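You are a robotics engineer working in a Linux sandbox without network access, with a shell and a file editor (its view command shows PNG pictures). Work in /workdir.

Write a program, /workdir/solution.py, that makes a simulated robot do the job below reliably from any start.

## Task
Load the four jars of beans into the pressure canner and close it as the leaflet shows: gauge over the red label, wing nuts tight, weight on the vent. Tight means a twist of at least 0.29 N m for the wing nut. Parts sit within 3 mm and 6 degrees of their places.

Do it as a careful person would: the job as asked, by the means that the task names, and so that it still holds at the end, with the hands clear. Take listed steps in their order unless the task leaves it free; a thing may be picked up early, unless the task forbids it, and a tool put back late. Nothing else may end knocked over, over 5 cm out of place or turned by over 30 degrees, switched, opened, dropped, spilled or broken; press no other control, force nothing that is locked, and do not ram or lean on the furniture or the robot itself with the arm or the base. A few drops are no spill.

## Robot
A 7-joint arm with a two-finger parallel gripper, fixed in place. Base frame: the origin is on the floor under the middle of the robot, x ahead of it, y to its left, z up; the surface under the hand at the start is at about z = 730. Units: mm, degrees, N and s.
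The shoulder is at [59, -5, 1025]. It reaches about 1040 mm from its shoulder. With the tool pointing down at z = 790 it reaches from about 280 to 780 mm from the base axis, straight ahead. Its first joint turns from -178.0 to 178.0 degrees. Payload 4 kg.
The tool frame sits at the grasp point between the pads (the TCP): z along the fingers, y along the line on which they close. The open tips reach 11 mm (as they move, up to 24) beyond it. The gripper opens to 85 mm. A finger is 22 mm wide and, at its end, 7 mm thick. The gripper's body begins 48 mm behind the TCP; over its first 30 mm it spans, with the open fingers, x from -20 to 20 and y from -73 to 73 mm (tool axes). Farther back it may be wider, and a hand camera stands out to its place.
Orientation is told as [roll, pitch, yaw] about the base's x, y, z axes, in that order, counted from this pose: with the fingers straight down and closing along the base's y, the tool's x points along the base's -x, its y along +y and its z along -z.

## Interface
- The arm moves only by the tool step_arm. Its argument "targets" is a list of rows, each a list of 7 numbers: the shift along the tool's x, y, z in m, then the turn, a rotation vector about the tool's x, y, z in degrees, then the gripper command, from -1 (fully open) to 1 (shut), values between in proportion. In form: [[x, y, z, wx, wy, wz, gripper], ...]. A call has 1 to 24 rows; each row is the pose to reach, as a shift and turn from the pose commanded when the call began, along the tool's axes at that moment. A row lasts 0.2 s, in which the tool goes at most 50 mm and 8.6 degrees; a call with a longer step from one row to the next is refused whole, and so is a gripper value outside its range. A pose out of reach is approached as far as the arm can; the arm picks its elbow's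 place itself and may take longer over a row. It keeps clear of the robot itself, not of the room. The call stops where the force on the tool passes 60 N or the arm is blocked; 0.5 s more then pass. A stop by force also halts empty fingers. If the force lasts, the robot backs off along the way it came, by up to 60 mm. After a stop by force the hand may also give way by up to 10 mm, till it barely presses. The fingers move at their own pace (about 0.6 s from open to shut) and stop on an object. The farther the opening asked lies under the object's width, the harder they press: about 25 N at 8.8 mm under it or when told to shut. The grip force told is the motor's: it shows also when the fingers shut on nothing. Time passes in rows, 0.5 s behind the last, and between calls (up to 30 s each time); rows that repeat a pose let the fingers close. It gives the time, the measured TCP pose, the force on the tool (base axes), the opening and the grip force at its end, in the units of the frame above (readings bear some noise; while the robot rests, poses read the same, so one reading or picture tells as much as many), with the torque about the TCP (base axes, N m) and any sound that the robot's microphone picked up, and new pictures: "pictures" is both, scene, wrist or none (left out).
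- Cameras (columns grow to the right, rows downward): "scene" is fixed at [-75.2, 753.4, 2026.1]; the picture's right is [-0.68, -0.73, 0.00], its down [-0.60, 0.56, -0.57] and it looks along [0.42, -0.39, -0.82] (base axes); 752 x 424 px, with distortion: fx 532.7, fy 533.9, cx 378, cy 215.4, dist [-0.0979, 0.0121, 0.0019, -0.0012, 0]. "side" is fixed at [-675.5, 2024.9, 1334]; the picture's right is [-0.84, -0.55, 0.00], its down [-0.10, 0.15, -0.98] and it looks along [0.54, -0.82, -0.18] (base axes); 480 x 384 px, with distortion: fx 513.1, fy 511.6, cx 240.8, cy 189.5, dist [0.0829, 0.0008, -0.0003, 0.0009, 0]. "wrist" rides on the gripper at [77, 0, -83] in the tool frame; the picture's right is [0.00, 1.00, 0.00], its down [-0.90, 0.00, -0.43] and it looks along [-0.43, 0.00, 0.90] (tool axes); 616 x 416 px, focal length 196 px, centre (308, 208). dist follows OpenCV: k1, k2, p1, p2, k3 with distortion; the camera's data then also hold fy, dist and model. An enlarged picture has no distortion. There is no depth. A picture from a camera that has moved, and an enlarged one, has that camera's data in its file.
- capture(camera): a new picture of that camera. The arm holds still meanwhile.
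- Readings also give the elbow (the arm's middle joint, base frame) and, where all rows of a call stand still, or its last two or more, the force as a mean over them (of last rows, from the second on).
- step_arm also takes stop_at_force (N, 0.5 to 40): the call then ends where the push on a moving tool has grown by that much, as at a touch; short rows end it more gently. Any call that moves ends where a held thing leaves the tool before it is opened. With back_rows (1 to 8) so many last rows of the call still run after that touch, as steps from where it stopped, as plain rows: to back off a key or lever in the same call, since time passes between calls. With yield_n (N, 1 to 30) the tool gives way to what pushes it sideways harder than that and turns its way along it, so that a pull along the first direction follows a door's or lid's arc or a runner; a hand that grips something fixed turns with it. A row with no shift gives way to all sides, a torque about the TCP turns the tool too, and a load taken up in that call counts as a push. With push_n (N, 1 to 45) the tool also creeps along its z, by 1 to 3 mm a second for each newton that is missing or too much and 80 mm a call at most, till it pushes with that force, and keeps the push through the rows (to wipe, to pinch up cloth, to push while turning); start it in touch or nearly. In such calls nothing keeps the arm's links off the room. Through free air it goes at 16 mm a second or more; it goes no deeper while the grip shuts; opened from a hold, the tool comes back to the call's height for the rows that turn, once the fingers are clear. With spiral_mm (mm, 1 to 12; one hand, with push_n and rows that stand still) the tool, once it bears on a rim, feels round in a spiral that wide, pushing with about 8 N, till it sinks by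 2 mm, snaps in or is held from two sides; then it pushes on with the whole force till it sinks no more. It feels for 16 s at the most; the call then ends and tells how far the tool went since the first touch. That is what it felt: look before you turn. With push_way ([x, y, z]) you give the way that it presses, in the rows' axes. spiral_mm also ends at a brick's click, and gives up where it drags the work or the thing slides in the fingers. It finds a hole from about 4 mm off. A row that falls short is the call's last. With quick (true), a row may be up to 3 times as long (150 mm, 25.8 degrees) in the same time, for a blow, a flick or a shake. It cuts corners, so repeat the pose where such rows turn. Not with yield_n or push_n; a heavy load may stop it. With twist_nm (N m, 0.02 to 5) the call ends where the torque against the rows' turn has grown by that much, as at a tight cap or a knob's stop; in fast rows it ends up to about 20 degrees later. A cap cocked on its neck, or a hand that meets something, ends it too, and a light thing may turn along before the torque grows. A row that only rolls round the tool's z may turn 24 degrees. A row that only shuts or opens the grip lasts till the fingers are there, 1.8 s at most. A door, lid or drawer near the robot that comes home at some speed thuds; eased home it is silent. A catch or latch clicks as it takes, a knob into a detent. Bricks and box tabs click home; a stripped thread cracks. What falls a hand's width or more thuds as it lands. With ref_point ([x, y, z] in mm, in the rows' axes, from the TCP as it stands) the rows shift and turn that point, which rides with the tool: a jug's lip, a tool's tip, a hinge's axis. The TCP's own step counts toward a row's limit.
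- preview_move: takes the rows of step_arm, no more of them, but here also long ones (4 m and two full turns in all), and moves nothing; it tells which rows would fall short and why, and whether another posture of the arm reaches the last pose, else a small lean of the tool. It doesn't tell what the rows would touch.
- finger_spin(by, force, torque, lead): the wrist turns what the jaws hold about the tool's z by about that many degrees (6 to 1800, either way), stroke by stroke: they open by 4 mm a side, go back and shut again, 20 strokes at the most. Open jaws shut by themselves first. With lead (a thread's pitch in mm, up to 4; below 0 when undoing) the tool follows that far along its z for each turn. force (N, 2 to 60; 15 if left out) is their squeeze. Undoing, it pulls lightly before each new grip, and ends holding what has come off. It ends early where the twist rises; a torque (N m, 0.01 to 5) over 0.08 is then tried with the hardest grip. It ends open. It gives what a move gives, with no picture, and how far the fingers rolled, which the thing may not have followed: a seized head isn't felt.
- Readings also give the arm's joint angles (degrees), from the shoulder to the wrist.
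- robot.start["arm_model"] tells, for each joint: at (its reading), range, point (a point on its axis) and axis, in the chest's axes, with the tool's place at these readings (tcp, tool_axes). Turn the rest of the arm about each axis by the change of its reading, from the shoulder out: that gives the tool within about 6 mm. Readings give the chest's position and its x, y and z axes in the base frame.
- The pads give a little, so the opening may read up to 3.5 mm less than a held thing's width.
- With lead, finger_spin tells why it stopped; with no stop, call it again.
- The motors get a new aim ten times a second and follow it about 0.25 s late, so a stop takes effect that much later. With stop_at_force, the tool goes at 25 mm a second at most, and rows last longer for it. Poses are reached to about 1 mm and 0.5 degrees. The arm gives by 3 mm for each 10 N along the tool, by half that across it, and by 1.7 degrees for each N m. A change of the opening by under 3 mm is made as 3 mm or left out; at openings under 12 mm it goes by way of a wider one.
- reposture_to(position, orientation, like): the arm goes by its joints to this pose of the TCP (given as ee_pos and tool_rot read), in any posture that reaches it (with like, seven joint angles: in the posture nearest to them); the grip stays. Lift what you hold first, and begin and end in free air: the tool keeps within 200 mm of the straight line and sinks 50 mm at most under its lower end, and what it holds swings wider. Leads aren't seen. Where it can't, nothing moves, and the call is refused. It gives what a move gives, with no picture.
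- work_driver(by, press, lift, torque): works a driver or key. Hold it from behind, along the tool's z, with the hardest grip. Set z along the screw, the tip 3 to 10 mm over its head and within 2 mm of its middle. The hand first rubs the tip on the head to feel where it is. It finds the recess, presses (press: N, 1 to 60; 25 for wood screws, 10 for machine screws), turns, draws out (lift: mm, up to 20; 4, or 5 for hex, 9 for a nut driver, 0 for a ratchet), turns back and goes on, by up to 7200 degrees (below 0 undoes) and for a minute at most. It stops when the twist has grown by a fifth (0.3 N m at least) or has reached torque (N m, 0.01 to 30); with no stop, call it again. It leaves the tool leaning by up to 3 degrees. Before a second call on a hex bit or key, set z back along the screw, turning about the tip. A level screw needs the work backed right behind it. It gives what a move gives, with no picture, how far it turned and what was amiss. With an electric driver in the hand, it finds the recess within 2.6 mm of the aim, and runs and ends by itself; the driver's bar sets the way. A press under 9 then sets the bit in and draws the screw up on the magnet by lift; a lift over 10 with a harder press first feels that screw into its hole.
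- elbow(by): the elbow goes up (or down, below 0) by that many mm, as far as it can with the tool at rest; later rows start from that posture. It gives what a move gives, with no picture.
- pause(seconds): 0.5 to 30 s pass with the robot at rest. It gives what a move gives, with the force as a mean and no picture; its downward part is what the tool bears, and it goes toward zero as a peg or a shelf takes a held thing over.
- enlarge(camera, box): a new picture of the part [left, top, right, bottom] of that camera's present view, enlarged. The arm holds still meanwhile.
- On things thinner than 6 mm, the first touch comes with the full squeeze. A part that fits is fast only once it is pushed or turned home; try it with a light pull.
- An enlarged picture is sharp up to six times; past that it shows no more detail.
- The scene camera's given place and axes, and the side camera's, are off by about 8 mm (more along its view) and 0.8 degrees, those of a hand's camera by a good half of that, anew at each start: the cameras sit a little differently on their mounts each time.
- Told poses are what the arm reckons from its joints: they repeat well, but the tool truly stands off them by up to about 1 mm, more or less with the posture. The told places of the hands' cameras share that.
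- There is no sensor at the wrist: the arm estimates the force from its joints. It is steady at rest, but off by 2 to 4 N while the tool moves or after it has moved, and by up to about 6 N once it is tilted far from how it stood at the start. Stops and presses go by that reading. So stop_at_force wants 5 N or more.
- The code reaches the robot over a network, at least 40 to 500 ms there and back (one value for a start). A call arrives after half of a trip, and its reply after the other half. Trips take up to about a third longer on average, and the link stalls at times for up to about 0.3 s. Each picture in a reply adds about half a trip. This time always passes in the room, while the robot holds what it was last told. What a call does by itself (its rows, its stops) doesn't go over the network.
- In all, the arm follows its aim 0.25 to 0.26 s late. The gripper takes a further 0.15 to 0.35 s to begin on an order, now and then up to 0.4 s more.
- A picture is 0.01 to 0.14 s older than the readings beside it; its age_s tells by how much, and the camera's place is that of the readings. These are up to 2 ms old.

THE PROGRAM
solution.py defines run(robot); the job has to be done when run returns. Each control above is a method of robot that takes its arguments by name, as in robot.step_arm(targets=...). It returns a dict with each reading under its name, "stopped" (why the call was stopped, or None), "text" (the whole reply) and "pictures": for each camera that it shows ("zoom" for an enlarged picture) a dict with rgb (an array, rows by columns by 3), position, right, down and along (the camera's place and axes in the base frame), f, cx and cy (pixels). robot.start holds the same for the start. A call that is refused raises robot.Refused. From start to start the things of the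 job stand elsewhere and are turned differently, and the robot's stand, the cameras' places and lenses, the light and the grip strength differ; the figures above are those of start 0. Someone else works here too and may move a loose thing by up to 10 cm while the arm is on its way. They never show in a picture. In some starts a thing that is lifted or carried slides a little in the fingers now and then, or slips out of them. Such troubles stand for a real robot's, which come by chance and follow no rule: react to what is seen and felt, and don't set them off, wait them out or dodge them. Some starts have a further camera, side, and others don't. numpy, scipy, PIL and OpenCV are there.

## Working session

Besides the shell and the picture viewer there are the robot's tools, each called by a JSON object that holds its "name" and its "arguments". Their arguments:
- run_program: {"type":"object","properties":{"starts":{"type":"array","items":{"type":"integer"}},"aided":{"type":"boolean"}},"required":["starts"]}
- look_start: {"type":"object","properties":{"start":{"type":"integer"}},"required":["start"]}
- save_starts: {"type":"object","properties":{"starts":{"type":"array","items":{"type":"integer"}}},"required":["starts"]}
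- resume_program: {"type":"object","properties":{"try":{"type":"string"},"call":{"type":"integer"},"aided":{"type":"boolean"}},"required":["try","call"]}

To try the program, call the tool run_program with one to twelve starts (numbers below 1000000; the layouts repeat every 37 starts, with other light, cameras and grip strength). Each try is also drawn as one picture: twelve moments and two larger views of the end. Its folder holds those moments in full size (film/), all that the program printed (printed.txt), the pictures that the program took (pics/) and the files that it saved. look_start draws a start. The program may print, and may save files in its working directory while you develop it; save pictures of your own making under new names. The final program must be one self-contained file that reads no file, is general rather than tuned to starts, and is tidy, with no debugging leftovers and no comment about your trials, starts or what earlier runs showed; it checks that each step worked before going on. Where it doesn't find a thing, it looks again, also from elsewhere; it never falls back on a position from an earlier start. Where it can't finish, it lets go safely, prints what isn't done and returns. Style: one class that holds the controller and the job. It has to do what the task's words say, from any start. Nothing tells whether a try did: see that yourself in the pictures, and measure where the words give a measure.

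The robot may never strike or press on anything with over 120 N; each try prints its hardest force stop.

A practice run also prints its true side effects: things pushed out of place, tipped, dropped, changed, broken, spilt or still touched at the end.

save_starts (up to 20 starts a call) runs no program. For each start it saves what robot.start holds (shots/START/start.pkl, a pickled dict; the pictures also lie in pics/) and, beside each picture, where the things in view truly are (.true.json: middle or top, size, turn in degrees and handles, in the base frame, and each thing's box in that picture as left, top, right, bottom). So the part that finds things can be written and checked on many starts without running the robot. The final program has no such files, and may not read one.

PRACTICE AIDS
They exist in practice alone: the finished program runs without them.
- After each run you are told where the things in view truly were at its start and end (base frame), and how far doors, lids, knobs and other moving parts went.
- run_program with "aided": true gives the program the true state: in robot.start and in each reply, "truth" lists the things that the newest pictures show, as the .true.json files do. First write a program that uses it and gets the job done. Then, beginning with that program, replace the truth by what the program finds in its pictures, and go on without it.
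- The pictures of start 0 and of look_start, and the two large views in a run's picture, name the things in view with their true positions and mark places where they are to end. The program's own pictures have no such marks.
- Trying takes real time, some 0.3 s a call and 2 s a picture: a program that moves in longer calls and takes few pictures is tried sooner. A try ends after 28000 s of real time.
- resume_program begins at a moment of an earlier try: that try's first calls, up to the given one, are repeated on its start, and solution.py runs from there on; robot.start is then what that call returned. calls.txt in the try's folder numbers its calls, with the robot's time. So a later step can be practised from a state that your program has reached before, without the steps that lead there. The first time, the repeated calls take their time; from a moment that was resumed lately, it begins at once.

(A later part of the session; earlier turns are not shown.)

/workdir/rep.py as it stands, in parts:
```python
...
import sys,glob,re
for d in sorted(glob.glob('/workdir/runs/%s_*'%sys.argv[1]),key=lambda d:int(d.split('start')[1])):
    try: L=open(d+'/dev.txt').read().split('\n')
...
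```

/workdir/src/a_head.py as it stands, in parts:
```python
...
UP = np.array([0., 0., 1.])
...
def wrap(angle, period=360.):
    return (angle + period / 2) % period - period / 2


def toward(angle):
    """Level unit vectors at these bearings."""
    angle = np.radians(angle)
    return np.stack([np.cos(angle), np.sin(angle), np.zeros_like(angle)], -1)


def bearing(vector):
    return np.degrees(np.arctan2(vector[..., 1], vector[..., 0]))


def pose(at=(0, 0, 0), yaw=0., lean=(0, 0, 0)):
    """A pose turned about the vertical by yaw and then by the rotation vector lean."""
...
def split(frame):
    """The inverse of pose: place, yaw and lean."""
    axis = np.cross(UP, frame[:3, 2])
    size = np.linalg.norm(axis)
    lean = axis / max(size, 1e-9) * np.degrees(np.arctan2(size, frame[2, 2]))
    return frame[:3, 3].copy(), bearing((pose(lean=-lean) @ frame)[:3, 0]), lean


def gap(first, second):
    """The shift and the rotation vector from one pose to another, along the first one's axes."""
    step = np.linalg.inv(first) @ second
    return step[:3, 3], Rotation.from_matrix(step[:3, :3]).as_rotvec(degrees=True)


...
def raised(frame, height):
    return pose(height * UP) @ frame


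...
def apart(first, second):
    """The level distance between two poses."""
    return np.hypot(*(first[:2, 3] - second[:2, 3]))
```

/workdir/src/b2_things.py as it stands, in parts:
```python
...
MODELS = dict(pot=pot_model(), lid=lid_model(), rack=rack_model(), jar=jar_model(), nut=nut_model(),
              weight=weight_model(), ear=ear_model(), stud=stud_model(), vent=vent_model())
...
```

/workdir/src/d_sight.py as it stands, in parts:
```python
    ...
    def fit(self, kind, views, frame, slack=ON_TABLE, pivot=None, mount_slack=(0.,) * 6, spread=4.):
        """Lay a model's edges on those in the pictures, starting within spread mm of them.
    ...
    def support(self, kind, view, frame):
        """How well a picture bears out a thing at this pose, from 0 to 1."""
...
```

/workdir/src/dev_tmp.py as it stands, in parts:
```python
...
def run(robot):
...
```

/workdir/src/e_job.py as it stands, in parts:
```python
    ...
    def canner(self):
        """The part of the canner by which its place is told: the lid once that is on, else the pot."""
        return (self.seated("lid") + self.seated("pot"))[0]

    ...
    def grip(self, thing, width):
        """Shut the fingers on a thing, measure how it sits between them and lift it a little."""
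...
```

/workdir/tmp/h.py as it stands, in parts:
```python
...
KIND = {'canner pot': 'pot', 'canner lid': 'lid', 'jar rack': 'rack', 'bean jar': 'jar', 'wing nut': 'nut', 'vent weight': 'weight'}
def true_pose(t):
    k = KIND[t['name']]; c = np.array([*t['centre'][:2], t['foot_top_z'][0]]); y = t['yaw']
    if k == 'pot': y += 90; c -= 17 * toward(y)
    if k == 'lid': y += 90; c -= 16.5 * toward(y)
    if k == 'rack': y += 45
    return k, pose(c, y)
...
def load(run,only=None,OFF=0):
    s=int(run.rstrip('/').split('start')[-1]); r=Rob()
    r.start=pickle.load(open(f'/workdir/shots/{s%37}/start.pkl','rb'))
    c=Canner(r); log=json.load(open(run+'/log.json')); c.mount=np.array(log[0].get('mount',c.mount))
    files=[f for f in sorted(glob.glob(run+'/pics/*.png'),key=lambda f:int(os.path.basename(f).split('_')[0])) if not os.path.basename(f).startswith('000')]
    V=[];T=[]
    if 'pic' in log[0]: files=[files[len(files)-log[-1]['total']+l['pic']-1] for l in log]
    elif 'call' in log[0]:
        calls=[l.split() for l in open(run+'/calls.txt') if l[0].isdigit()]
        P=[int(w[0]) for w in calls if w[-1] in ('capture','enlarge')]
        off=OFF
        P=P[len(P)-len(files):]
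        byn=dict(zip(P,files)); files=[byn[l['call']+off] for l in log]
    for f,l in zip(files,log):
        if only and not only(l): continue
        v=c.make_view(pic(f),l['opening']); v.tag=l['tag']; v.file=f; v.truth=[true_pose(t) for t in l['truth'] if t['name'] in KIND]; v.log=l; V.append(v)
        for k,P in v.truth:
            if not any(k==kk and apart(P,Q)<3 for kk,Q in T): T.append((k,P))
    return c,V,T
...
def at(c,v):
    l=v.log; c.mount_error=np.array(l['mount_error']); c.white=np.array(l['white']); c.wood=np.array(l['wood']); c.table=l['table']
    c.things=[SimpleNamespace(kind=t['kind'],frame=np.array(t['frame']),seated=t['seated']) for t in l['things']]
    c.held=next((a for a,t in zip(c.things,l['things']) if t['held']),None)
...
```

```bash
cd /workdir && for r in 026_start5 027_start1 027_start3 027_start4 027_start7 027_start11; do echo == $r; grep -A9 "plan lid" runs/$r/dev.txt | cut -c1-170 | head -12; done; cat runs/029_start1/dev.txt | head -20; ls runs/027_start2 runs/027_start2/film; head -5 runs/027_start2/calls.txt
```

```text
== 026_start5
 222 plan lid 2.9 (np.float64(90.0), array([ 8., -0.,  0.])) [740.3 284.4 729.7]
 235 grip lid 0.7 [-0.1  0.4  0. ] [0.  0.  0.1] true[-0.1 -1.7  0.3] tilt 0/0
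 237 held lid 0.68 slide 0.26 [-0.   0.  -0.1] [0.1 0.  0.1] true[ 0.  -2.   0.5] tilt 0/0
 241 canner [-1.  1.  0.] 0.3
 246 held lid 0.73 slide 0.97 [-0.5  0.1 -0.3] [ 0.1 -0.5  0.2] true[ 0.2 -0.8  0.7] tilt 0/0
 250 held lid 0.74 slide 0.04 [ 0. -0. -0.] [ 0. -0.  0.] true[ 1.1 -0.3  1.5] tilt 0/0
 253 held lid 0.63 slide 0.34 [ 0.1 -0.1  0.1] [ 0.  -0.1  0.1] true[ 0.9 -0.3  0.8] tilt 0/0
 253 seat lid 0 [ 0.9  0.3 -0.4] [ 0.1 -0.5 -0.1] [-0.7, -1.7, -2.7]
 256 release true[ 1.5 -0.7  0.5] tilt 0/0 true[ 1.5 -0.7  0.5] tilt 0/0
 258 placed lid (array([ 1.6, -1. ,  0. ]), array([ 0. ,  0. , -0.2]), 'true[-0.1 -0.5  0.3] tilt 0/0')
== 027_start1
 225 plan lid 15.8 (np.float64(-90.00000000000001), array([-4., -6.,  0.])) [725.2 338.2 729.5]
 236 grip lid 0.75 [-0.2  0.1  0. ] [ 0.   0.  -0.1] true[0.5 0.1 0.5] tilt 0/0
 238 held lid 0.74 slide 1.41 [ 0.2 -0.2 -1. ] [-0.5  0.1 -0.4] true[0.8 0.3 0.9] tilt 5/5
 243 canner [2.6 0.1 0. ] 0.1
 247 held lid 0.64 slide 0.56 [-0.   0.4 -0. ] [ 0.1 -0.  -0. ] true[0.6 0.4 0.9] tilt 1/1
 251 held lid 0.66 slide 0.15 [-0.   0.2  0. ] [-0.1  0.  -0. ] true[1.1 0.6 1.1] tilt 0/0
 254 held lid 0.63 slide 0.28 [ 0.2 -0.1 -0. ] [-0.   0.3 -0.1] true[0.2 0.2 0.2] tilt 0/0
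 254 seat lid 0 [-0.1  0.8 -0.1] [ 0.3  0.  -0.1] [-0.2, 0.1, 0.1]
 257 release true[ 0.4 -0.   0.6] tilt 0/0 true[ 0.4 -0.   0.6] tilt 0/0
 259 placed lid (array([-0.3,  0.5,  0. ]), array([ 0.,  0., -0.]), 'true[0.5 0.2 0.5] tilt 0/0')
== 027_start3
 251 plan lid 2.9 (np.float64(90.0), array([0., 0., 0.])) [728.4 154.3 730.1]
 264 grip lid 0.76 [ 0.3 -0.5  0. ] [0. 0. 0.] true[ 2.  -0.3 -0.1] tilt 0/0
 266 held lid 0.75 slide 0.69 [-0.7 -0.1  0. ] [-0.  -0.6 -0. ] true[2.1 0.  0.4] tilt 0/1
 271 canner [1.4 0.6 0. ] -0.4
 276 held lid 0.8 slide 4.15 [ 0.2  0.5 -4.9] [-0.5  0.4  0. ] true[ 0.9  1.1 -0.3] tilt 1/1
 280 held lid 0.8 slide 0.1 [-0.   0.1 -0.1] [-0. -0. -0.] true[ 0.4  1.1 -0.9] tilt 1/0
 284 held lid 0.69 slide 0.53 [0.3 0.2 0. ] [-0.3 -0.1 -0. ] true[ 1.5  0.4 -0.9] tilt 0/0
 284 seat lid 0 [ 0.3 -0.1  0.6] [ 0.1 -0.4  0. ] [0.6, -0.8, 0.9]
 287 release true[ 1.5  0.4 -0.9] tilt 0/0 true[ 1.5  0.4 -0.9] tilt 0/0
 289 placed lid (array([1.2, 0.3, 0. ]), array([0. , 0. , 0.2]), 'true[ 1.2 -0.8 -0.1] tilt 0/0')
== 027_start4
 221 plan lid 8.9 (np.float64(90.0), array([20., -0.,  0.])) [758.8 323.5 729.8]
 234 grip lid 0.75 [-0.3 -0.2  0. ] [0. 0. 0.] true[0.5 0.4 0.2] tilt 0/0
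 236 held lid 0.7 slide 0.46 [-0.  -0.3 -0.4] [ 0.1 -0.   0. ] true[0.  0.4 0.9] tilt 0/0
 241 canner [-1.1  0.7  0. ] -0.2
 246 held lid 0.71 slide 0.78 [-0.2 -0.5  0.6] [0.3 0.  0. ] true[-0.8  1.   0. ] tilt 0/0
 250 held lid 0.71 slide 0.15 [-0.1  0.  -0.1] [ 0.  -0.1  0. ] true[-1.5  1.2  0.2] tilt 0/0
 253 held lid 0.68 slide 0.45 [-0.1  0.  -0. ] [ 0.2 -0.1  0.2] true[-1.1  1.2  0.2] tilt 0/0
 253 seat lid 0 [-0.4 -0.7  0.1] [0.  0.3 0.4] [1.3, 2.0, -1.5]
 256 release true[-1.1  1.2  0.2] tilt 0/0 true[-1.1  1.2  0.2] tilt 0/0
 258 placed lid (array([-0.5, -0.4,  0. ]), array([0. , 0. , 0.3]), 'true[-0.7  1.2  0.2] tilt 0/0')
== 027_start7
 226 plan lid 11.5 (np.float64(-90.00000000000001), array([-16.,   0.,   0.])) [713.5 322.5 729.4]
 240 grip lid 0.84 [-0.2  0.1  0. ] [ 0.  0. -0.] true[1.8 0.7 0.6] tilt 0/0
 242 held lid 0.79 slide 0.62 [-0.  -0.4 -0.4] [ 0.3 -0.1 -0. ] true[ 1.8 -0.1  1.6] tilt 0/0
 247 canner [ 0.8 -1.3  0. ] 0.1
 252 held lid 0.77 slide 1.32 [-0.1  1.1  0.9] [-0.8  0.1  0.1] true[-0.5 -0.2  0.5] tilt 2/2
 256 held lid 0.78 slide 0.09 [ 0.1 -0.  -0.1] [ 0.  0. -0.] true[-0.1 -0.9  0.4] tilt 0/1
 260 held lid 0.74 slide 0.75 [-0.   0.  -0.2] [-0.4 -0.2  0. ] true[ 0.1 -0.7  0.7] tilt 0/0
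 260 seat lid 0 [-0.8  0.7  0.1] [-0.   0.4 -0. ] [-0.2, -1.0, -5.9]
 263 release true[ 0.1 -0.7  0.7] tilt 0/0 true[ 0.1 -0.7  0.7] tilt 0/0
 265 placed lid (array([-1.2,  0.1,  0. ]), array([ 0.,  0., -0.]), 'true[ 0.  -1.6  0.6] tilt 0/0')
== 027_start11
 219 plan lid 7.6 (np.float64(90.0), array([-0., -3.,  0.])) [ 716.4 -309.3  730. ]
 230 grip lid 0.77 [-0.6 -0.3  0. ] [0.  0.  0.1] true[ 2.1  0.3 -0. ] tilt 0/0
 232 held lid 0.72 slide 0.77 [-0.1  0.4 -0.3] [ 0.2 -0.1  0. ] true[1.9 0.4 0.5] tilt 2/3
 237 canner [-0.4  0.2  0. ] 0.2
 242 held lid 0.79 slide 1.97 [-0.1 -0.2 -2.4] [-0.3 -0.   0. ] true[ 2.4  0.8 -0.4] tilt 0/0
 246 held lid 0.77 slide 0.05 [-0.  0. -0.] [-0. -0. -0.] true[ 2.2  1.1 -0.8] tilt 0/0
 250 held lid 0.7 slide 0.34 [ 0.1  0.  -0. ] [-0.   0.2  0. ] true[ 2.   1.2 -0.7] tilt 0/0
 250 seat lid 0 [-0.   0.2  0.6] [ 0.2 -0.1 -0.2] [0.0, -0.7, -1.9]
 253 release true[ 2.4  1.3 -0.7] tilt 0/0 true[ 2.4  1.3 -0.7] tilt 0/0
 255 placed lid (array([0.8, 0.3, 0. ]), array([ 0. ,  0. , -0.2]), 'true[ 1.5  1.  -0. ] tilt 0/0')
Traceback (most recent call last):
  File "solution.py", line 1203, in run
    try: experiment(c); end = 'DONE'
         ~~~~~~~~~~^^^
  File "solution.py", line 1227, in experiment
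    nut = c.seated('nut')[0]; c.opening = FORK_OPENING
          ~~~~~~~~~~~~~~~^^^
IndexError: list index out of range

runs/027_start2:
calls.txt
dev.txt
film
film.png
log.json
pics
printed.txt
solution.py

runs/027_start2/film:
00_0s.png
01_24s.png
02_47s.png
03_71s.png
04_104s.png
05_125s.png
06_155s.png
07_184s.png
08_233s.png
09_292s.png
10_347s.png
11_424s.png
1 7.5 s reposture_to
2 7.6 s capture
3 13.5 s step_arm
4 16.3 s step_arm
5 17.2 s step_arm
```

```bash
cd /workdir && grep -h -B1 " tight " runs/027_start{3,4,7,11}/dev.txt runs/026_start{0,5}/dev.txt | grep -v '^--' | cut -c1-175; grep -m1 -A22 "placed nut" runs/027_start7/dev.txt | cut -c1-150; cat tmp/t6.py
```

```text
 422 stroke 12 0.66 [-0.1  0.1  0. ] [0.  0.  1.1] 16.5 0.0 true[ 0.6 -1.2 -1.6] tilt 0/0
 428 tight [0.4 0.6 0.6] 0.13483941725391763 [0.9, -0.2, -0.2]
 565   STOP 1167.7 stopped in row 1: the held thing left the tool; the commanded pose is now the measured one
 568 tight [-0.   0.4  0.6  1. ] 0.08078154634024316 [1.3, 1.7, -1.0]
 725 stroke 12 0.7 [ 0.2 -0.1  0.1] [0. 0. 3.] 15.3 0.0 true[-0.1  0.4 -0.4] tilt 0/0
 729 tight [0.7] -0.04492206452956961 [0.9, -2.5, -0.7]
 387 stroke 12 0.71 [-0.1 -0.2 -0.1] [0.  0.  0.9] 15.0 2.0 true[-0.7  0.6  0.2] tilt 0/0
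 392 tight [0.8] 0.00168379339658409 [0.5, 0.1, 1.0]
 529 stroke 12 0.7 [0.2 0.1 0.1] [0.  0.  2.1] 15.3 0.0 true[-1.2  1.3 -0.2] tilt 0/0
 533 tight [0.8] -0.03517371235480539 [0.8, 1.3, 1.0]
 688 stroke 12 0.64 [-0.3 -0.  -0.3] [ 0.   0.  -0.1] 14.7 0.0 true[-0.7  1.   0.5] tilt 0/0
 697 tight [0.1 0.3 0.4 0.5 0.6 0.6] -0.07992498290109906 [2.0, -1.4, 0.4]
 401   STOP 749.3 stopped in row 1: the held thing left the tool; the commanded pose is now the measured one
 402 tight [0.5 0.4 0.2 0.8] 0.2151375922747139 [2.3, -0.5, -1.8]
 539   STOP 1081.3 stopped in row 1: the held thing left the tool; the commanded pose is now the measured one
 542 tight [-0.1 -0.1  0.7  0.6] 0.18166422059705284 [0.1, -0.4, -1.3]
 679   STOP 1424.2 stopped in row 1: the held thing left the tool; the commanded pose is now the measured one
 681 tight [-0.1  0.6  0.8] 0.1397739734658807 [0.6, -0.3, -1.9]
 394   STOP 718.8 stopped in row 1: the held thing left the tool; the commanded pose is now the measured one
 395 tight [0.7 0.4 0.  0.2 0.7] 0.04991807053690206 [-0.7, -2.5, 1.8]
 527 stroke 12 0.66 [-0.  -0.1 -0. ] [ 0.   0.  -3.4] 15.5 0.0 true[ 0.9  1.2 -0.5] tilt 0/0
 534 tight [0.5 0.6 0.4 0.7] 0.0798696766716277 [-0.9, -1.4, -0.2]
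 673   STOP 1380.4 stopped in row 1: the held thing left the tool; the commanded pose is now the measured one
 675 tight [-0.   0.7  0.8] 0.08004250784405542 [0.9, -1.5, 0.6]
 397   STOP 759.7 stopped in row 1: the held thing left the tool; the commanded pose is now the measured one
 399 tight [ 0.1  0.5  0.6 -0.2 -0.1  0.6  0.3  0.8  0.9] 0.15011619394726386 [-1.7, -0.7, 3.9]
 537 stroke 12 0.69 [-0.1 -0.3 -0. ] [ 0.   0.  -2.5] 16.1 0.0 true[ 0.3 -0.4 -0.9] tilt 0/0
 544 tight [0.  0.  0.7 0.7] 0.10014468195880291 [1.4, -0.2, 0.0]
 686   STOP 1458.2 stopped in row 1: the held thing left the tool; the commanded pose is now the measured one
 691 tight [0.  0.5 0.3 0.7 0.5 0.5 0.9 0.9] 0.11943189596876658 [1.9, -1.7, 1.2]
 403   STOP 708.8 stopped in row 1: the held thing left the tool; the commanded pose is now the measured one
 407 tight [0.3 0.8 0.  0.  0.1 0.6 0.9] -0.0817853048064261 [1.0, -1.1, -0.1]
 540 stroke 12 0.68 [-0.1 -0.2 -0.1] [ 0.   0.  -0.2] 15.5 0.0 true[-0.1 -1.2 -0.3] tilt 0/0
 549 tight [0.1 0.2 0.5 0.6 0.7] 0.009789010810845902 [0.7, 1.0, -0.3]
 687 stroke 12 0.7 [ 0.  -0.  -0.1] [0. 0. 1.] 14.9 0.0 true[-0.1 -0.9  0.4] tilt 0/0
 694 tight [0.2 0.5 0.7 0.7] -0.006713030128966266 [1.4, 2.3, 0.8]
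 296 placed nut (array([ 0.4, -0.4,  0. ]), array([ 0.,  0., -0.]), 'true[ 1.1 -0.5 -0.4] tilt 0/0')
 299 stroke 0 0.64 [-0.2  0.1  0.1] [ 0.   0.  -0.2] 23.1 0.0 true[ 1.3 -0.5 -0.5] tilt 0/0
 306 stroke 1 0.74 [-0.1 -0.1 -0.2] [0. 0. 1.] 22.6 0.0 true[ 1.3 -0.4 -0. ] tilt 0/0
 314 stroke 2 0.75 [ 0.1  0.1 -0.2] [0.  0.  0.5] 21.8 0.0 true[ 1.3 -0.5  0.8] tilt 0/0
 322 stroke 3 0.74 [0.3 0.  0.1] [0.  0.  0.7] 21.3 0.0 true[ 0.9 -0.4  0.4] tilt 0/0
 330 stroke 4 0.75 [-0.1  0.3 -0.3] [0.  0.  1.7] 20.3 0.0 true[ 0.9 -0.7  0.3] tilt 0/0
 338 stroke 5 0.75 [ 0.  -0.2 -0. ] [ 0.  0. -3.] 19.7 0.0 true[ 1.  -0.5  0.9] tilt 0/0
 346 stroke 6 0.78 [-0.  -0.2 -0.1] [ 0.   0.  -1.3] 18.9 0.0 true[ 1.  -0.3  0.7] tilt 0/0
 354 stroke 7 0.74 [-0.1  0.  -0.2] [0.  0.  1.5] 18.1 0.0 true[ 1.1 -0.3  0.5] tilt 0/0
 362 stroke 8 0.75 [ 0.1  0.  -0. ] [0.  0.  1.3] 17.5 0.0 true[ 1.  -0.3  1.1] tilt 0/0
 370 stroke 9 0.76 [0.2 0.1 0. ] [ 0.   0.  -0.7] 16.9 0.0 true[ 0.8 -0.4  0.8] tilt 0/0
 378 stroke 10 0.72 [-0.1 -0.2  0. ] [0.  0.  0.6] 16.2 0.0 true[ 0.9 -0.2  1.4] tilt 0/0
 386 stroke 11 0.73 [-0.   0.1 -0. ] [0.  0.  1.7] 15.6 0.0 true[ 0.9 -0.3  1. ] tilt 0/0
 394 stroke 12 0.76 [ 0.2 -0.   0.1] [0.  0.  0.8] 15.1 0.0 true[ 0.6 -0.2  0.5] tilt 0/0
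 400   STOP 748.3 stopped in row 1: the held thing left the tool; the commanded pose is now the measured one
 401   STOP 749.3 stopped in row 1: the held thing left the tool; the commanded pose is now the measured one
 402 tight [0.5 0.4 0.2 0.8] 0.2151375922747139 [2.3, -0.5, -1.8]
 403   STOP 751.5 stopped in row 2: the held thing left the tool; the commanded pose is now the measured one
 404 plan nut 7.6 (np.float64(180.0), array([ 0., 16., -0.])) [526.8 249.  729.4]
 417 grip nut 0.6 [ 0.  -0.4  0. ] [ 0.   0.  -0.2] true[0.8 0.1 0.6] tilt 0/0
 419 held nut 0.64 slide 0.1 [0.2 0.1 0.2] [-0.2 -0.  -0.1] true[ 0.7 -0.1  0.2] tilt 0/0
 424 held nut 0.59 slide 0.09 [0.2 0.  0.3] [-0.1 -0.6 -0. ] true[ 0.7 -0.5  0.6] tilt 0/0
 425 ear [-0.5 -0.1  0. ]
from h import *
import sys
kind=sys.argv[1]; name=[k for k in KIND if KIND[k]==kind][0]
for run in sys.argv[2:]:
  n,s=map(int,run.split(':'))
  c,V,T=load(lastrun(s,n),lambda l:'grip' in l['tag'] or 'watch_held' in l['tag'])
  for v in V:
    at(c,v)
    if 'grip' in v.tag:
        t=min([t for t in c.things if not t.seated],key=lambda t:apart(t.frame,v.hand))
        if t.kind!=kind: continue
        F=c.fit(kind,[v],t.frame,spread=3.)
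        G=c.fit_between_pads(kind,v,F); print('grip',round(c.support(kind,v,F),2),round(len(c.visible(kind,v,F))/len(c.facing(kind,v,F)),2),*gap(F,G)); grasp=np.linalg.inv(F)@v.hand; g0=grasp
    elif c.held.kind==kind:
        P=v.hand@np.linalg.inv(grasp); G=c.fit_between_pads(kind,v,P); pts=c.visible(kind,v,P)[:,:3]
        d=np.sqrt(((c.project(v,apply(G,pts))-c.project(v,apply(P,pts)))**2).sum(1).mean())/c.scale(v,kind,P)
        pads=v.hand@pose(-MODELS[kind].grip[1]*UP)
        print('  ',v.log['call'],round(c.support(kind,v,G),2),round(d,2),*gap(pads,G@np.linalg.inv(P)@pads),'bottom',(G[:3,3]-P[:3,3])@v.hand[:3,:3])
```

```bash
cd /workdir && cat > tmp/t8.py <<'EOF'
from h import *
import sys
from multiprocessing import Pool
def one(run):
  out=[]
  c,V,T=load(run,lambda l:'watch_held' in l['tag'])
  for v in V:
    at(c,v); kind=c.held.kind; shape=MODELS[kind]
    before=c.held.frame; pads=v.hand@pose(-shape.grip[1]*UP); res=[]
    for d in (0,4,8,12):
        a=c.fit(kind,[v],raised(before,-d),(3,1,3,1.5,4,4*bool(shape.turns)),pads)
        res.append((c.support(kind,v,a),a))
    tr=[P for k,P in v.truth if k==kind]; tr=min(tr,key=lambda P:np.linalg.norm(P[:3,3]-before[:3,3])) if tr else None
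    b=int(np.argmax([r[0] for r in res]))
    dz=[r[1][2,3]-before[2,3] for r in res]
    if res[0][0]<.55 or (res[b][0]>res[0][0] and np.linalg.norm(res[b][1][:3,3]-res[0][1][:3,3])>1.5):
        out.append('%s %d %s sup %s dz %s true %s'%(run[-11:],v.log['call'],kind,np.array([r[0] for r in res]),np.array(dz).round(1),None if tr is None else round(tr[2,3]-before[2,3],1)))
  return out,len(V)
if __name__=='__main__':
  cv2.setNumThreads(1)
  for o,n in Pool(4).map(one,sorted(glob.glob('/workdir/runs/027_*'))): print(n); print('\n'.join(o[:12]))
EOF
cd tmp && nproc && time python3 t8.py
```

```text
2
30
/027_start1 306 nut sup [0.68 0.67 0.69 0.69] dz [ 0.9  0.  -0.6 -0.6] true 0.2
1

40

21
/027_start2 274 lid sup [0.5  0.5  0.46 0.37] dz [ -0.8  -0.9  -2.3 -10. ] true -15.5
46
/027_start3 276 lid sup [0.51 0.79 0.79 0.49] dz [ -1.4  -5.3  -5.4 -10.8] true -8.5
46

21
/027_start6 113 jar sup [0.64 0.68 0.56 0.44] dz [ 0.4 -1.5 -9.7 -6.8] true -2.0
40
/027_start7 252 lid sup [0.49 0.23 0.21 0.25] dz [  5.6  -2.8  -6.2 -13. ] true 7.1
/027_start7 429 nut sup [0.54 0.54 0.54 0.32] dz [  0.   -0.   -0.1 -11. ] true 0.7
21
/027_start8 258 lid sup [0.4  0.53 0.51 0.39] dz [ -1.6  -2.   -2.2 -10.5] true -19.5
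36
/027_start9 110 jar sup [0.48 0.61 0.65 0.62] dz [ 0.4 -6.4 -7.  -8. ] true -10.0
/027_start9 114 jar sup [0.5  0.72 0.73 0.72] dz [ 0.6 -6.3 -6.6 -7.7] true -10.2
/027_start9 117 jar sup [0.59 0.75 0.63 0.66] dz [ 1.1 -7.3 -6.3 -7.7] true -10.7
/027_start9 121 jar sup [0.43 0.72 0.72 0.72] dz [ 0.2 -7.7 -7.7 -7.7] true -10.3
/027_start9 124 jar sup [0.42 0.7  0.7  0.71] dz [ 0.8 -6.3 -6.3 -6.4] true -10.5
/027_start9 128 jar sup [0.48 0.72 0.72 0.72] dz [ 1.9 -7.7 -7.8 -7.8] true -10.4
/027_start9 131 jar sup [0.42 0.59 0.72 0.7 ] dz [-0.5 -6.2 -7.7 -8.3] true -10.3
/027_start9 135 jar sup [0.48 0.69 0.72 0.72] dz [ 3.3 -7.4 -7.6 -7.6] true -10.1
/027_start9 138 jar sup [0.42 0.66 0.66 0.66] dz [ 0.4 -6.7 -6.8 -6.9] true -10.6
/027_start9 142 jar sup [0.45 0.74 0.74 0.74] dz [ 1.4 -7.7 -7.7 -7.7] true -10.4
/027_start9 146 jar sup [0.39 0.77 0.77 0.77] dz [ 1.7 -7.9 -7.9 -8. ] true -10.2
/027_start9 151 jar sup [0.42 0.74 0.75 0.7 ] dz [ 0.5 -7.  -7.  -7. ] true -9.6
real	0m17.662s
user	0m32.622s
sys	0m1.107s
```

```bash
cd /workdir && cat tmp/e5.py tmp/e6.py; cat runs/030_start1/dev.txt runs/031_start1/dev.txt | cut -c1-160 | head -70
```

```text
def experiment(c):
    nut = c.seated('nut')[0]; c.opening = FORK_OPENING
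    def rep(tag):
        v = c.snap(apply(nut.frame, 10*UP), 45)
        T = {KIND[t['name']]: t for t in c.robot.truth if np.linalg.norm(t['centre'] - nut.frame[:3,3]) < 200}
        print(tag, apply(c.hand, -finger_tip(28)*UP) - nut.frame[:3,3], round(wrap(split(c.hand)[1] - c.azimuth(nut.frame))), c.reading['ft_force'], round(c.twist_felt(), 2), T['nut']['centre'], T['nut']['yaw'], round(c.reading['width'],1), c.reading['stopped'])
    rep('start')
    for i in range(14):
        c.roll(-12); rep(i)
def experiment(c):
    nut = c.seated('nut')[0]; c.opening = FORK_OPENING
    az = c.azimuth(nut.frame); L = finger_tip(28); base = nut.frame[:3, 3]
    def fork(side, h, lean=20.5, out=0.): return pose(base + h * UP + out * toward(az), az + side, lean * toward(az - 90)) @ pose(L * UP)
    def rep(tag):
        c.robot.capture(camera='wrist')
        T = {KIND[t['name']]: t for t in c.robot.truth if np.linalg.norm(t['centre'] - nut.frame[:3,3]) < 200}
        print(tag, (apply(c.hand, -L*UP) - base) @ pose(yaw=az)[:3,:3], round(wrap(split(c.hand)[1] - az)), np.array(c.reading['ft_force']) @ pose(yaw=az)[:3,:3], round(c.twist_felt(), 2), T['nut']['centre'], round(wrap(T['nut']['yaw'] - az, 180)), round(c.reading['width'],1), (c.reading['stopped'] or '')[18:50])
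    c.move(fork(100, 9.5)); c.move(fork(100, -2), 2, stop_at_force=6); rep('touch'); c.move(fork(100, 9.5))
    c.move(fork(-25, 9.5)); rep('turned')
    for s in (-25, 0, 25):
        c.move(fork(s, 9.5)); c.move(fork(s, -2), 2, stop_at_force=6); rep('touch'); c.move(fork(s, 9.5))
    for h in (9.5, 8, 6.5, 5):
        c.move(fork(-15, 9.5)); c.move(fork(-15, h)); rep('h %s' % h)
        for s in range(-34, -60, -6):
            c.move(fork(s, h)); rep('')
            if c.twist_felt() > .45 or np.linalg.norm(c.reading['ft_force']) > 11: break
   1 start [-0.1 -0.1  8.8] 106 [-1.9, -1.0, 2.2] 0.2 [586.0, 617.0, 895.0] -25.0 27.9 None
   3 0 [-0.1 -1.1  8.7] 94 [-1.5, 0.4, 1.0] 0.14 [586.0, 617.0, 895.0] -25.0 27.9 None
   5 1 [-0.2 -1.2  9.5] 82 [-1.2, -1.1, 0.8] 0.14 [586.0, 617.0, 895.0] -25.0 27.9 None
   7 2 [-1.5  0.1  9.5] 70 [0.6, 1.0, 0.3] 0.12 [586.0, 617.0, 895.0] -25.0 28.3 None
   9 3 [-1.5  0.  10.5] 58 [0.1, 0.4, -0.5] 0.18 [586.0, 617.0, 895.0] -38.0 28.3 None
  11 4 [-1.  -1.  10.2] 46 [2.0, 0.3, 2.3] 0.15 [586.0, 617.0, 895.0] -53.0 28.9 None
  13 5 [-1.1 -1.8 10.1] 34 [2.1, 2.0, 2.4] 0.12 [586.0, 617.0, 895.0] -67.0 28.3 None
  15 6 [-1.8 -2.2  8.9] 22 [1.8, 0.5, 2.3] 0.14 [586.0, 617.0, 895.0] -82.0 28.3 None
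  17 7 [-2.6 -1.3  9.2] 9 [2.3, -1.4, 3.2] 0.1 [586.0, 617.0, 895.0] -92.0 28.3 None
  19 8 [-2.7 -0.7 10.3] -2 [0.4, -2.2, 0.2] 0.06 [586.0, 617.0, 895.0] -106.0 27.9 None
  21 9 [-1.7 -0.8  9.5] -14 [1.0, -2.2, 3.7] 0.21 [586.0, 617.0, 895.0] -109.0 28.3 None
  23 10 [-3.2 -0.3  8.6] -27 [0.5, -1.4, 1.7] 0.05 [586.0, 617.0, 895.0] -124.0 28.3 None
  25 11 [-2.  -0.2  9.7] -38 [1.3, -1.6, -0.6] 0.15 [586.0, 617.0, 895.0] -128.0 28.3 None
  27 12 [ 0.2 -2.1 10.1] -50 [3.9, -2.6, 0.3] 0.18 [586.0, 617.0, 895.0] -130.0 28.3 None
  29 13 [ 2.4 -3.9 10.1] -62 [6.0, -3.8, 2.0] 0.15 [586.0, 617.0, 895.0] -132.0 28.9 None
DONE
   3 touch [ 1.3 -0.4  2.4] 100 [0.3 1.3 6.3] 0.15 [586.0, 617.0, 895.0] -75 28.9 
   7 turned [ 0.   0.1 10.3] -25 [-0.3 -2.6  1.2] 0.13 [586.0, 617.0, 895.0] 7 28.3 
  10 touch [ 0.1 -1.2  0.7] -25 [ 0.1 -0.4  4.4] 0.18 [586.0, 617.0, 895.0] 5 27.9 
  14 touch [-0.1  0.3 -2.9] 0 [-0.4  0.5  2.5] 0.24 [586.0, 617.0, 895.0] 3 27.9 
  18 touch [0.5 0.  1. ] 25 [-0.5 -2.1  4.7] 0.16 [586.0, 617.0, 895.0] 3 28.3 
  22 h 9.5 [-0.6  0.4  8. ] -15 [-1.4 -1.2  0.1] 0.05 [586.0, 617.0, 895.0] 2 27.9 
  24  [ 0.6 -0.6 10.1] -34 [-1.2 -2.   0.2] 0.13 [586.0, 617.0, 895.0] 1 28.3 
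  26  [ 0.8 -2.3  9.7] -40 [-1.  -3.5  0.5] 0.2 [586.0, 617.0, 895.0] 1 28.3 
  28  [ 0.1 -3.1 10. ] -46 [ 2.  -4.8  0.9] 0.18 [586.0, 617.0, 895.0] -1 28.9 
  30  [ 0.2 -4.3 10.1] -52 [ 3.  -8.6  1.3] 0.28 [586.0, 617.0, 895.0] -3 28.9 
  32  [ 0.3 -0.1 10.4] -58 [ 2.5 -9.8  3.7] 0.3 [581.0, 622.0, 895.0] -2 28.9 
  35 h 8 [-0.1  3.1  9.7] -15 [-0.5  4.2  1. ] 0.08 [581.0, 622.0, 895.0] -2 28.3 
  37  [0.5 2.2 8.7] -34 [-0.8  4.7  3.2] 0.08 [581.0, 622.0, 895.0] -2 29.3 
  39  [0.4 0.8 9.2] -40 [-1.3  5.4  3.4] 0.15 [581.0, 622.0, 895.0] -2 29.3 
  41  [ 0.3 -0.1  9.7] -46 [-1.2  5.3  4.4] 0.1 [581.0, 622.0, 895.0] -2 29.3 
  43  [ 0.1 -0.1  9.4] -52 [-0.5  5.8  5.4] 0.07 [581.0, 622.0, 895.0] -2 29.3 
  45  [-0.4 -0.3  9.5] -58 [-5.   6.3  7.9] 0.23 [581.0, 622.0, 895.0] -5 28.9 
  48 h 6.5 [0.7 1.9 5.2] -15 [6.6 7.2 2.2] 0.09 [581.0, 622.0, 895.0] -5 30.4 
  50  [-2.7 -0.   4.8] -34 [0.7 7.7 1.5] 0.22 [585.0, 619.0, 895.0] -7 29.6 
  52  [ 0.3 -1.8  5.9] -40 [0.1 6.8 1. ] 0.06 [586.0, 619.0, 895.0] -7 29.6 
  54  [-0.4 -0.6  6.1] -46 [1.2 4.4 1. ] 0.1 [586.0, 619.0, 895.0] -7 29.3 
  56  [-0.6 -0.2  5.7] -52 [-3.8  5.2  1.2] 0.32 [586.0, 619.0, 895.0] -9 30.8 
  58  [-1.1  0.5  5.4] -57 [-3.4  5.4  1.5] 0.45 [586.0, 618.0, 895.0] -14 31.5 
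  59   STOP 815.1 stopped in row 6: the held thing left the tool; the commanded pose is now the measured one
  61 h 5 [-0.9 -0.9  4.5] -15 [-0.7 -0.1  1.1] 0.29 [586.0, 618.0, 895.0] -14 28.3 
  63  [ 0.7 -0.   6. ] -34 [-1.   0.1  1.4] 0.1 [586.0, 618.0, 895.0] -14 28.3 
  65  [-0.3 -0.   4.2] -40 [-1.1 -0.8  1.7] 0.08 [586.0, 618.0, 895.0] -14 28.3 
  67  [ 0.4 -0.4  5.2] -46 [-1.7  0.4  1.5] 0.12 [586.0, 618.0, 895.0] -14 28.3 
  69  [ 0.2 -0.4  4.8] -52 [ 0.5 -1.4  1. ] 0.09 [586.0, 618.0, 895.0] -14 28.9 
  71  [-0.4  0.2  4.6] -58 [ 1.9 -3.4  1.1] 0.26 [586.0, 618.0, 895.0] -14 31.5 
DONE
```

```bash
cd /workdir && cat > tmp/t9.py <<'EOF'
from h import *
import sys
from multiprocessing import Pool
def one(run):
  out=[]
  c,V,T=load(run,lambda l:l['tag'].startswith('close_up confirm bring'))
  for v in V:
    at(c,v); t=min([t for t in c.things if not t.seated],key=lambda t:apart(t.frame,v.hand)); kind=t.kind
    F=c.fit(kind,[v],t.frame,(3,3,0,0,0,4),spread=4.)
    tr=[P for k,P in v.truth if k==kind]; tr=min(tr,key=lambda P:np.linalg.norm(P[:3,3]-F[:3,3])) if tr else None
    base=[P for k,P in v.truth if k==c.canner().kind]
    rel=gap(c.canner().frame,t.frame)[0]
    out.append('%s %.2f %.1f/%s'%(kind[0],c.support(kind,v,F),apart(F,t.frame),'%.1f'%np.hypot(*(gap(base[0],tr)[0]-rel)[:2]) if base and tr is not None else '-'))
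  return run[-11:]+' '+' | '.join(out)
if __name__=='__main__':
  cv2.setNumThreads(1)
  for o in Pool(2).map(one,sorted(glob.glob('/workdir/runs/02[67]_*'))): print(o)
EOF
cd tmp && time python3 t9.py
```

```text
/026_start0 r 0.87 1.0/0.0 | j 0.69 0.8/0.8 | j 0.79 0.5/2.5 | j 0.77 1.1/1.6 | j 0.82 2.8/4.0 | l 0.70 0.6/0.9 | n 0.70 0.9/1.2 | n 0.67 0.2/0.2 | n 0.69 0.4/0.2 | w 0.84 1.3/0.8
/026_start3 
/026_start5 r 0.86 1.2/0.2 | j 0.74 0.3/1.5 | j 0.75 1.0/2.1 | j 0.76 2.6/3.5 | j 0.79 0.5/1.4 | l 0.70 1.9/1.4 | n 0.72 1.2/2.1 | n 0.67 0.1/0.2 | n 0.67 0.5/2.4 | w 0.85 0.9/0.6
/027_start1 r 0.83 0.7/2.2 | j 0.72 0.4/2.2 | j 0.68 1.9/2.4 | j 0.75 0.8/0.8 | j 0.71 1.9/2.4 | l 0.69 0.6/0.7 | n 0.66 0.4/0.9
027_start10 
027_start11 r 0.88 1.2/1.3 | j 0.78 0.6/0.6 | j 0.77 0.1/2.0 | j 0.81 1.4/1.7 | j 0.82 1.3/0.6 | l 0.73 0.9/0.6 | n 0.70 0.8/1.4 | n 0.67 0.4/1.7 | n 0.72 0.3/1.2 | w 0.87 0.8/0.5
/027_start2 r 0.85 0.4/0.7 | j 0.78 0.0/0.7 | j 0.77 0.9/0.9 | j 0.76 1.3/0.4 | j 0.83 0.7/1.0
/027_start3 r 0.84 1.4/1.0 | j 0.75 1.2/0.6 | j 0.81 1.0/1.1 | j 0.83 1.0/1.3 | j 0.87 0.8/0.2 | l 0.71 1.2/0.5 | n 0.72 0.6/0.5 | n 0.67 0.3/1.1 | n 0.68 0.1/1.3 | w 0.75 1.4/0.8
/027_start4 r 0.86 0.5/1.0 | j 0.72 0.1/1.8 | j 0.77 0.9/1.6 | j 0.75 0.7/0.0 | j 0.77 0.7/1.8 | l 0.72 0.6/0.7 | n 0.65 0.4/0.9 | n 0.63 0.4/3.7 | n 0.70 0.4/0.3 | w 0.83 1.0/0.8
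/027_start6 r 0.86 0.9/0.7 | j 0.77 0.5/1.4 | j 0.76 0.3/0.5 | j 0.76 0.4/0.9 | j 0.76 0.4/0.7
/027_start7 r 0.80 0.4/2.3 | j 0.71 0.5/1.5 | j 0.79 0.2/1.8 | j 0.79 0.9/1.8 | j 0.74 1.2/0.9 | l 0.77 1.3/1.8 | n 0.66 0.5/1.4 | n 0.68 0.0/1.9 | n 0.66 0.9/0.5 | w 0.86 1.0/3.2
/027_start8 r 0.86 0.4/0.8 | j 0.77 1.2/1.8 | j 0.80 0.6/1.2 | j 0.84 0.7/1.1 | j 0.82 0.4/0.7
/027_start9 r 0.86 0.8/0.7
real	0m2.768s
user	0m4.418s
sys	0m0.218s
```

```bash
cd /workdir && cat > tmp/chk.py <<'EOF'
from h import *
import sys
def report(run):
    log=json.load(open(run+'/log.json')); last={}; jars=[]; nuts=[]; hist=[]
    for l in log:
        T=[(*true_pose(t),t) for t in l['truth'] if t['name'] in KIND]
        g=lambda k:[P for kk,P,t in T if kk==k]
        if g('pot') and g('rack') and apart(g('pot')[0],g('rack')[0])<10 and g('rack')[0][2,3]<740:
            s,r=gap(g('pot')[0],g('rack')[0]); last['rack']='%s %.0f'%(s[:2].round(1),wrap(r[2]-45,90))
            if not hist or hist[-1]!=last['rack']: hist.append(last['rack'])
            J=[P for P in g('jar') if apart(P,g('rack')[0])<75 and P[2,3]<748]
            if len(J)>=len(jars): jars=[(lambda p,q:'%.1f/%.1f'%(min(np.hypot(*(p-60*toward(a))[:2]) for a in (0.,90.,180.,270.)),min(np.hypot(*(q-60*toward(a+45))[:2]) for a in (0.,90.,180.,270.))))(gap(g('rack')[0],P)[0],gap(g('pot')[0],P)[0]) for P in J]
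    return run[-11:],hist[:1],hist[-1:],jars
if __name__=='__main__':
  for r in sorted(glob.glob('/workdir/runs/%s_*'%sys.argv[1])): print(*report(r))
EOF
cd tmp && python3 chk.py '02[67]'; python3 - <<'EOF'
import json
l=json.load(open('/workdir/runs/027_start11/log.json'))
print(l[-1]['truth'])
EOF
```

```text
/026_start0 ['[0. 0.] 0'] ['[ 1.  -0.3] 0'] ['0.7/0.3', '2.3/1.8', '1.6/2.1', '1.2/1.6']
/026_start3 [] [] []
/026_start5 ['[-0.8  0.9] 0'] ['[-0.8  0.9] 0'] ['0.9/1.5', '1.2/1.4', '2.3/3.5', '2.0/2.6']
/027_start1 ['[-0.7 -0.7] 0'] ['[-1.6 -0.2] 0'] ['0.5/1.1', '1.7/1.2', '3.1/4.1', '0.8/2.3']
027_start10 [] [] []
027_start11 ['[ 0.9 -0.9] -1'] ['[-0.1 -1.1] 0'] ['1.6/1.9', '1.4/0.3', '1.3/2.3', '1.3/1.2']
/027_start2 ['[ 0.7 -0.1] 0'] ['[ 0.7 -0.1] 0'] ['1.1/0.9', '0.9/0.6', '0.2/0.8', '1.1/0.7']
/027_start3 ['[0.7 0.7] 0'] ['[0.7 0.7] 0'] ['0.8/1.5', '0.8/1.8', '0.3/0.8', '1.1/0.7']
/027_start4 ['[ 0. -0.] 0'] ['[ 0. -0.] 0'] ['2.0/2.0', '0.0/0.0', '0.0/0.0', '1.0/1.0']
/027_start6 ['[0.7 0.1] 0'] ['[1.5 0.8] 0'] ['2.1/0.7', '1.3/0.9', '0.2/1.6', '1.4/1.0']
/027_start7 ['[-2.1 -1. ] 0'] ['[-1.4 -0.2] 0'] ['0.8/0.9', '1.3/0.8', '0.3/1.8', '0.3/1.5']
/027_start8 ['[-0.2 -0.7] 0'] ['[-0.2 -0.7] 0'] ['0.8/0.3', '1.7/1.1', '0.8/1.6', '2.0/1.2']
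/027_start9 ['[-0.7 -0.1] 0'] ['[-3.6 -1.4] 1'] ['3.8/0.6']
[{'name': 'canner pot', 'centre': [631.0, 42.0, 813.0], 'size': [276.0, 258.0, 167.0], 'yaw': -87.0, 'tilt': 0, 'foot_top_z': [730.0, 897.0]}, {'name': 'jar rack', 'centre': [614.0, 40.0, 798.0], 'size': [200.0, 200.0, 124.0], 'yaw': -177.0, 'tilt': 0, 'foot_top_z': [736.0, 860.0]}, {'name': 'bean jar', 'centre': [657.0, 0.0, 796.0], 'size': [58.0, 58.0, 104.0], 'yaw': -151.0, 'tilt': 0, 'foot_top_z': [744.0, 848.0]}, {'name': 'bean jar', 'centre': [654.0, 86.0, 796.0], 'size': [58.0, 58.0, 104.0], 'yaw': -72.0, 'tilt': 0, 'foot_top_z': [744.0, 848.0]}, {'name': 'bean jar', 'centre': [570.0, 79.0, 796.0], 'size': [58.0, 58.0, 104.0], 'yaw': -65.0, 'tilt': 0, 'foot_top_z': [744.0, 848.0]}, {'name': 'bean jar', 'centre': [575.0, -4.0, 796.0], 'size': [58.0, 58.0, 104.0], 'yaw': -125.0, 'tilt': 0, 'foot_top_z': [744.0, 848.0]}, {'name': 'canner lid', 'centre': [631.0, 42.0, 906.0], 'size': [257.0, 259.0, 77.0], 'yaw': -87.0, 'tilt': 0, 'foot_top_z': [868.0, 945.0]}, {'name': 'vent weight', 'centre': [676.0, 45.0, 923.0], 'size': [32.0, 32.0, 40.0], 'yaw': 149.0, 'tilt': 1, 'foot_top_z': [902.0, 943.0]}, {'name': 'wing nut', 'centre': [553.0, -78.0, 895.0], 'size': [48.0, 24.0, 24.0], 'yaw': -45.0, 'tilt': 0, 'foot_top_z': [883.0, 907.0]}, {'name': 'wing nut', 'centre': [539.0, 152.0, 895.0], 'size': [48.0, 24.0, 24.0], 'yaw': -1.0, 'tilt': 0, 'foot_top_z': [883.0, 907.0]}, {'name': 'wing nut', 'centre': [745.0, 49.0, 895.0], 'size': [48.0, 24.0, 24.0], 'yaw': 162.0, 'tilt': 0, 'foot_top_z': [883.0, 907.0]}]
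```

```bash
cd /workdir && cat > tmp/t9.py <<'EOF'
from h import *
import sys
from multiprocessing import Pool
def one(run):
  out=[]
  c,V,T=load(run,lambda l:l['tag'].startswith('close_up confirm bring'))
  for v in V:
    at(c,v); t=min([t for t in c.things if not t.seated],key=lambda t:apart(t.frame,v.hand)); kind=t.kind
    if kind!='jar': continue
    F=c.fit(kind,[v],t.frame,(3,3,0,0,0,0),spread=4.)
    tr=min([P for k,P in v.truth if k==kind],key=lambda P:np.linalg.norm(P[:3,3]-F[:3,3]))
    base=[P for k,P in v.truth if k=='pot'][0]
    C=c.canner().frame
    rel=gap(C,t.frame)[0]; nominal=60*toward(45+90*round((bearing(rel)-45)/90))
    R=(pose(yaw=-split(v.hand)[1])@C)[:2,:2]
    P=c.fit('pot',[v],C,(2,2,0,0,0,0),spread=2.5)
    out.append([*R@(gap(base,tr)[0]-nominal)[:2],*R@(rel-nominal)[:2],*R@(gap(C,F)[0]-nominal)[:2],*R@(gap(P,F)[0]-nominal)[:2],c.support('pot',v,P),wrap(split(C)[1]-split(base)[1]),wrap(bearing(t.frame[:3,3]-C[:3,3])-split(v.hand)[1]), np.linalg.norm(split(v.hand)[2])])
  return out
if __name__=='__main__':
  cv2.setNumThreads(1)
  A=np.array(sum(Pool(2).map(one,sorted(glob.glob('/workdir/runs/02[67]_*'))),[]))
  np.set_printoptions(precision=1)
  print(A); np.set_printoptions(precision=2); print(A.mean(0),A.std(0)); print((A[:,:2]-A[:,2:4]).std(0),(A[:,:2]-A[:,4:6]).std(0),(A[:,:2]-A[:,6:8]).std(0))
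EOF
cd tmp && time python3 t9.py
```

```text
[[   1.5   -0.7    0.8   -0.4    1.6   -0.7    2.4   -1.5    0.5   -0.8    0.1   12.5]
 [  -0.6   -1.4    0.5    0.9    0.9    0.6    1.     0.7    0.5   -1.    -0.1   12.1]
 [   1.3   -0.7    0.5    0.7    1.6    0.5    3.7    1.     0.3   -0.7  178.5    9.7]
 [  -2.9    0.7    0.8   -0.6   -2.    -0.3    0.2   -1.1    0.2   -1.   179.9    6.2]
 [  -0.8    1.3    0.    -0.     0.1    0.3   -0.2    0.2    0.4    0.2    0.1    7.4]
 [  -2.    -0.8    0.    -0.    -1.     0.2   -0.7   -0.7    0.5    0.2   -0.1    7.2]
 [  -3.4    0.7    0.    -0.    -2.4    1.1   -0.6    1.1    0.3   -0.1  179.8   10.3]
 [  -1.1    0.9   -0.    -0.     0.1   -0.5    0.9   -0.4    0.3    0.2  179.5    8.9]
 [  -2.1    1.8   -0.6    0.2   -0.9    0.5   -1.2    0.8    0.5    0.4    4.3    8.4]
 [  -2.     0.9   -0.3   -0.7   -0.6    1.1   -0.8    1.5    0.5    0.     2.4    7.6]
 [  -1.    -0.1   -0.3   -0.5    0.3    0.1   -0.6    0.8    0.4   -0.2 -171.7   13. ]
 [  -3.    -0.    -0.6    0.5   -1.8   -1.    -1.8   -1.1    0.4    0.1  180.    11.1]
 [   0.4   -0.5   -0.    -0.     0.1   -0.6    1.    -1.     0.5   -0.1    3.9    7.8]
 [  -0.1   -2.     0.    -0.    -0.    -0.1    0.4   -0.7    0.5   -0.4   -1.3    8.1]
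 [   1.7   -0.3    0.     0.     1.3    0.5    3.6    0.5    0.2   -0.5  173.7    7. ]
 [   0.6    0.    -0.     0.     0.8   -1.1    1.7   -2.2    0.2   -0.2  175.3    8. ]
 [  -0.3    0.5    0.4    0.2    0.4    0.1    0.6    0.4    0.5    0.4   -4.7   11.7]
 [   0.5    0.5    0.2   -0.4    0.3   -1.2    0.7   -1.1    0.5    0.4   -5.5    7.6]
 [   0.3   -0.8    0.2   -0.3    1.2   -1.1    2.6   -1.2    0.2    0.5  179.8    8.5]
 [   0.5   -0.8    0.3    0.2    1.     0.1    2.6    0.4    0.2    0.4  176.2    7.9]
 [   1.4    1.6    0.9    1.3    1.6    2.2    2.3    2.5    0.5   -0.3   -2.9   12.1]
 [   2.3   -0.1    1.2   -0.5    2.1   -0.2    2.7   -0.3    0.5   -0.2    5.7   12.4]
 [   1.8   -0.1    1.    -1.1    2.    -1.1    3.3   -1.4    0.2   -0.4  174.1    8.9]
 [   0.7    1.3    0.7    1.1    0.8    1.7    2.9    2.     0.2   -0.  -174.5    8.3]
 [  -1.    -0.     0.8   -0.2    0.8   -0.1    0.6   -0.5    0.5    0.6   -0.4   10.4]
 [   1.    -0.     1.     1.6    1.9    1.4    2.     1.1    0.5    0.3    0.4   12. ]
 [   1.     0.1    1.     0.1    1.     0.9    2.     1.5    0.2    0.4 -174.     8.6]
 [  -1.    -2.     0.8   -1.8    1.1   -2.5    1.4   -2.1    0.2    0.5 -179.     7.8]
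 [   0.4   -0.5   -0.     0.8    0.4    0.6    0.7    0.4    0.5   -0.2   -0.2   12. ]
 [   0.7    0.5    0.9    0.     1.    -0.2    1.8   -0.1    0.4   -0.1    6.9   12.5]
 [   1.6    0.7    0.9    0.1    1.2   -0.2    2.5   -0.1    0.2    0.3  179.7    8.7]
 [  -0.8    0.7   -0.1    1.    -0.1    1.4    1.7    2.2    0.2    0.2 -174.4   12.1]
 [   1.4   -0.5   -0.     0.     0.4   -0.3    0.2    0.1    0.5    0.1    3.7   11.9]
 [   1.1    1.4   -0.    -0.     0.     0.2    0.2   -1.     0.5   -0.2    0.8   11.7]
 [   1.7   -0.2   -0.    -0.     0.4   -0.8    1.4   -0.9    0.3    0.1  174.3    8.1]
 [   0.9   -0.1   -0.     0.    -0.5    1.1    0.8    1.1    0.2    0.7 -175.7    8.3]
 [   1.3    0.9   -0.4    0.1    0.4    1.     0.1    1.6    0.4   -0.6   -4.6    7.7]
 [  -1.     0.3    0.2    0.3   -0.4    0.3   -0.8    0.9    0.4   -0.6   -4.6   11.2]
 [  -0.8    0.9    0.2    0.5    0.8    0.8    0.2    1.4    0.3   -0.5  174.8    8.1]
 [   0.1   -0.2   -0.4    0.2   -0.1   -0.1    1.1    0.5    0.3   -0.7 -176.3   12.4]]
[ 0.01  0.1   0.27  0.08  0.4   0.11  1.06  0.13  0.36 -0.08 27.1   9.65] [  1.43   0.88   0.48   0.62   1.03   0.92   1.36   1.16   0.11   0.44 121.91   2.01]
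[1.3  0.93] [0.83 0.91] [1.   1.12]
real	0m2.942s
user	0m4.663s
sys	0m0.299s
```

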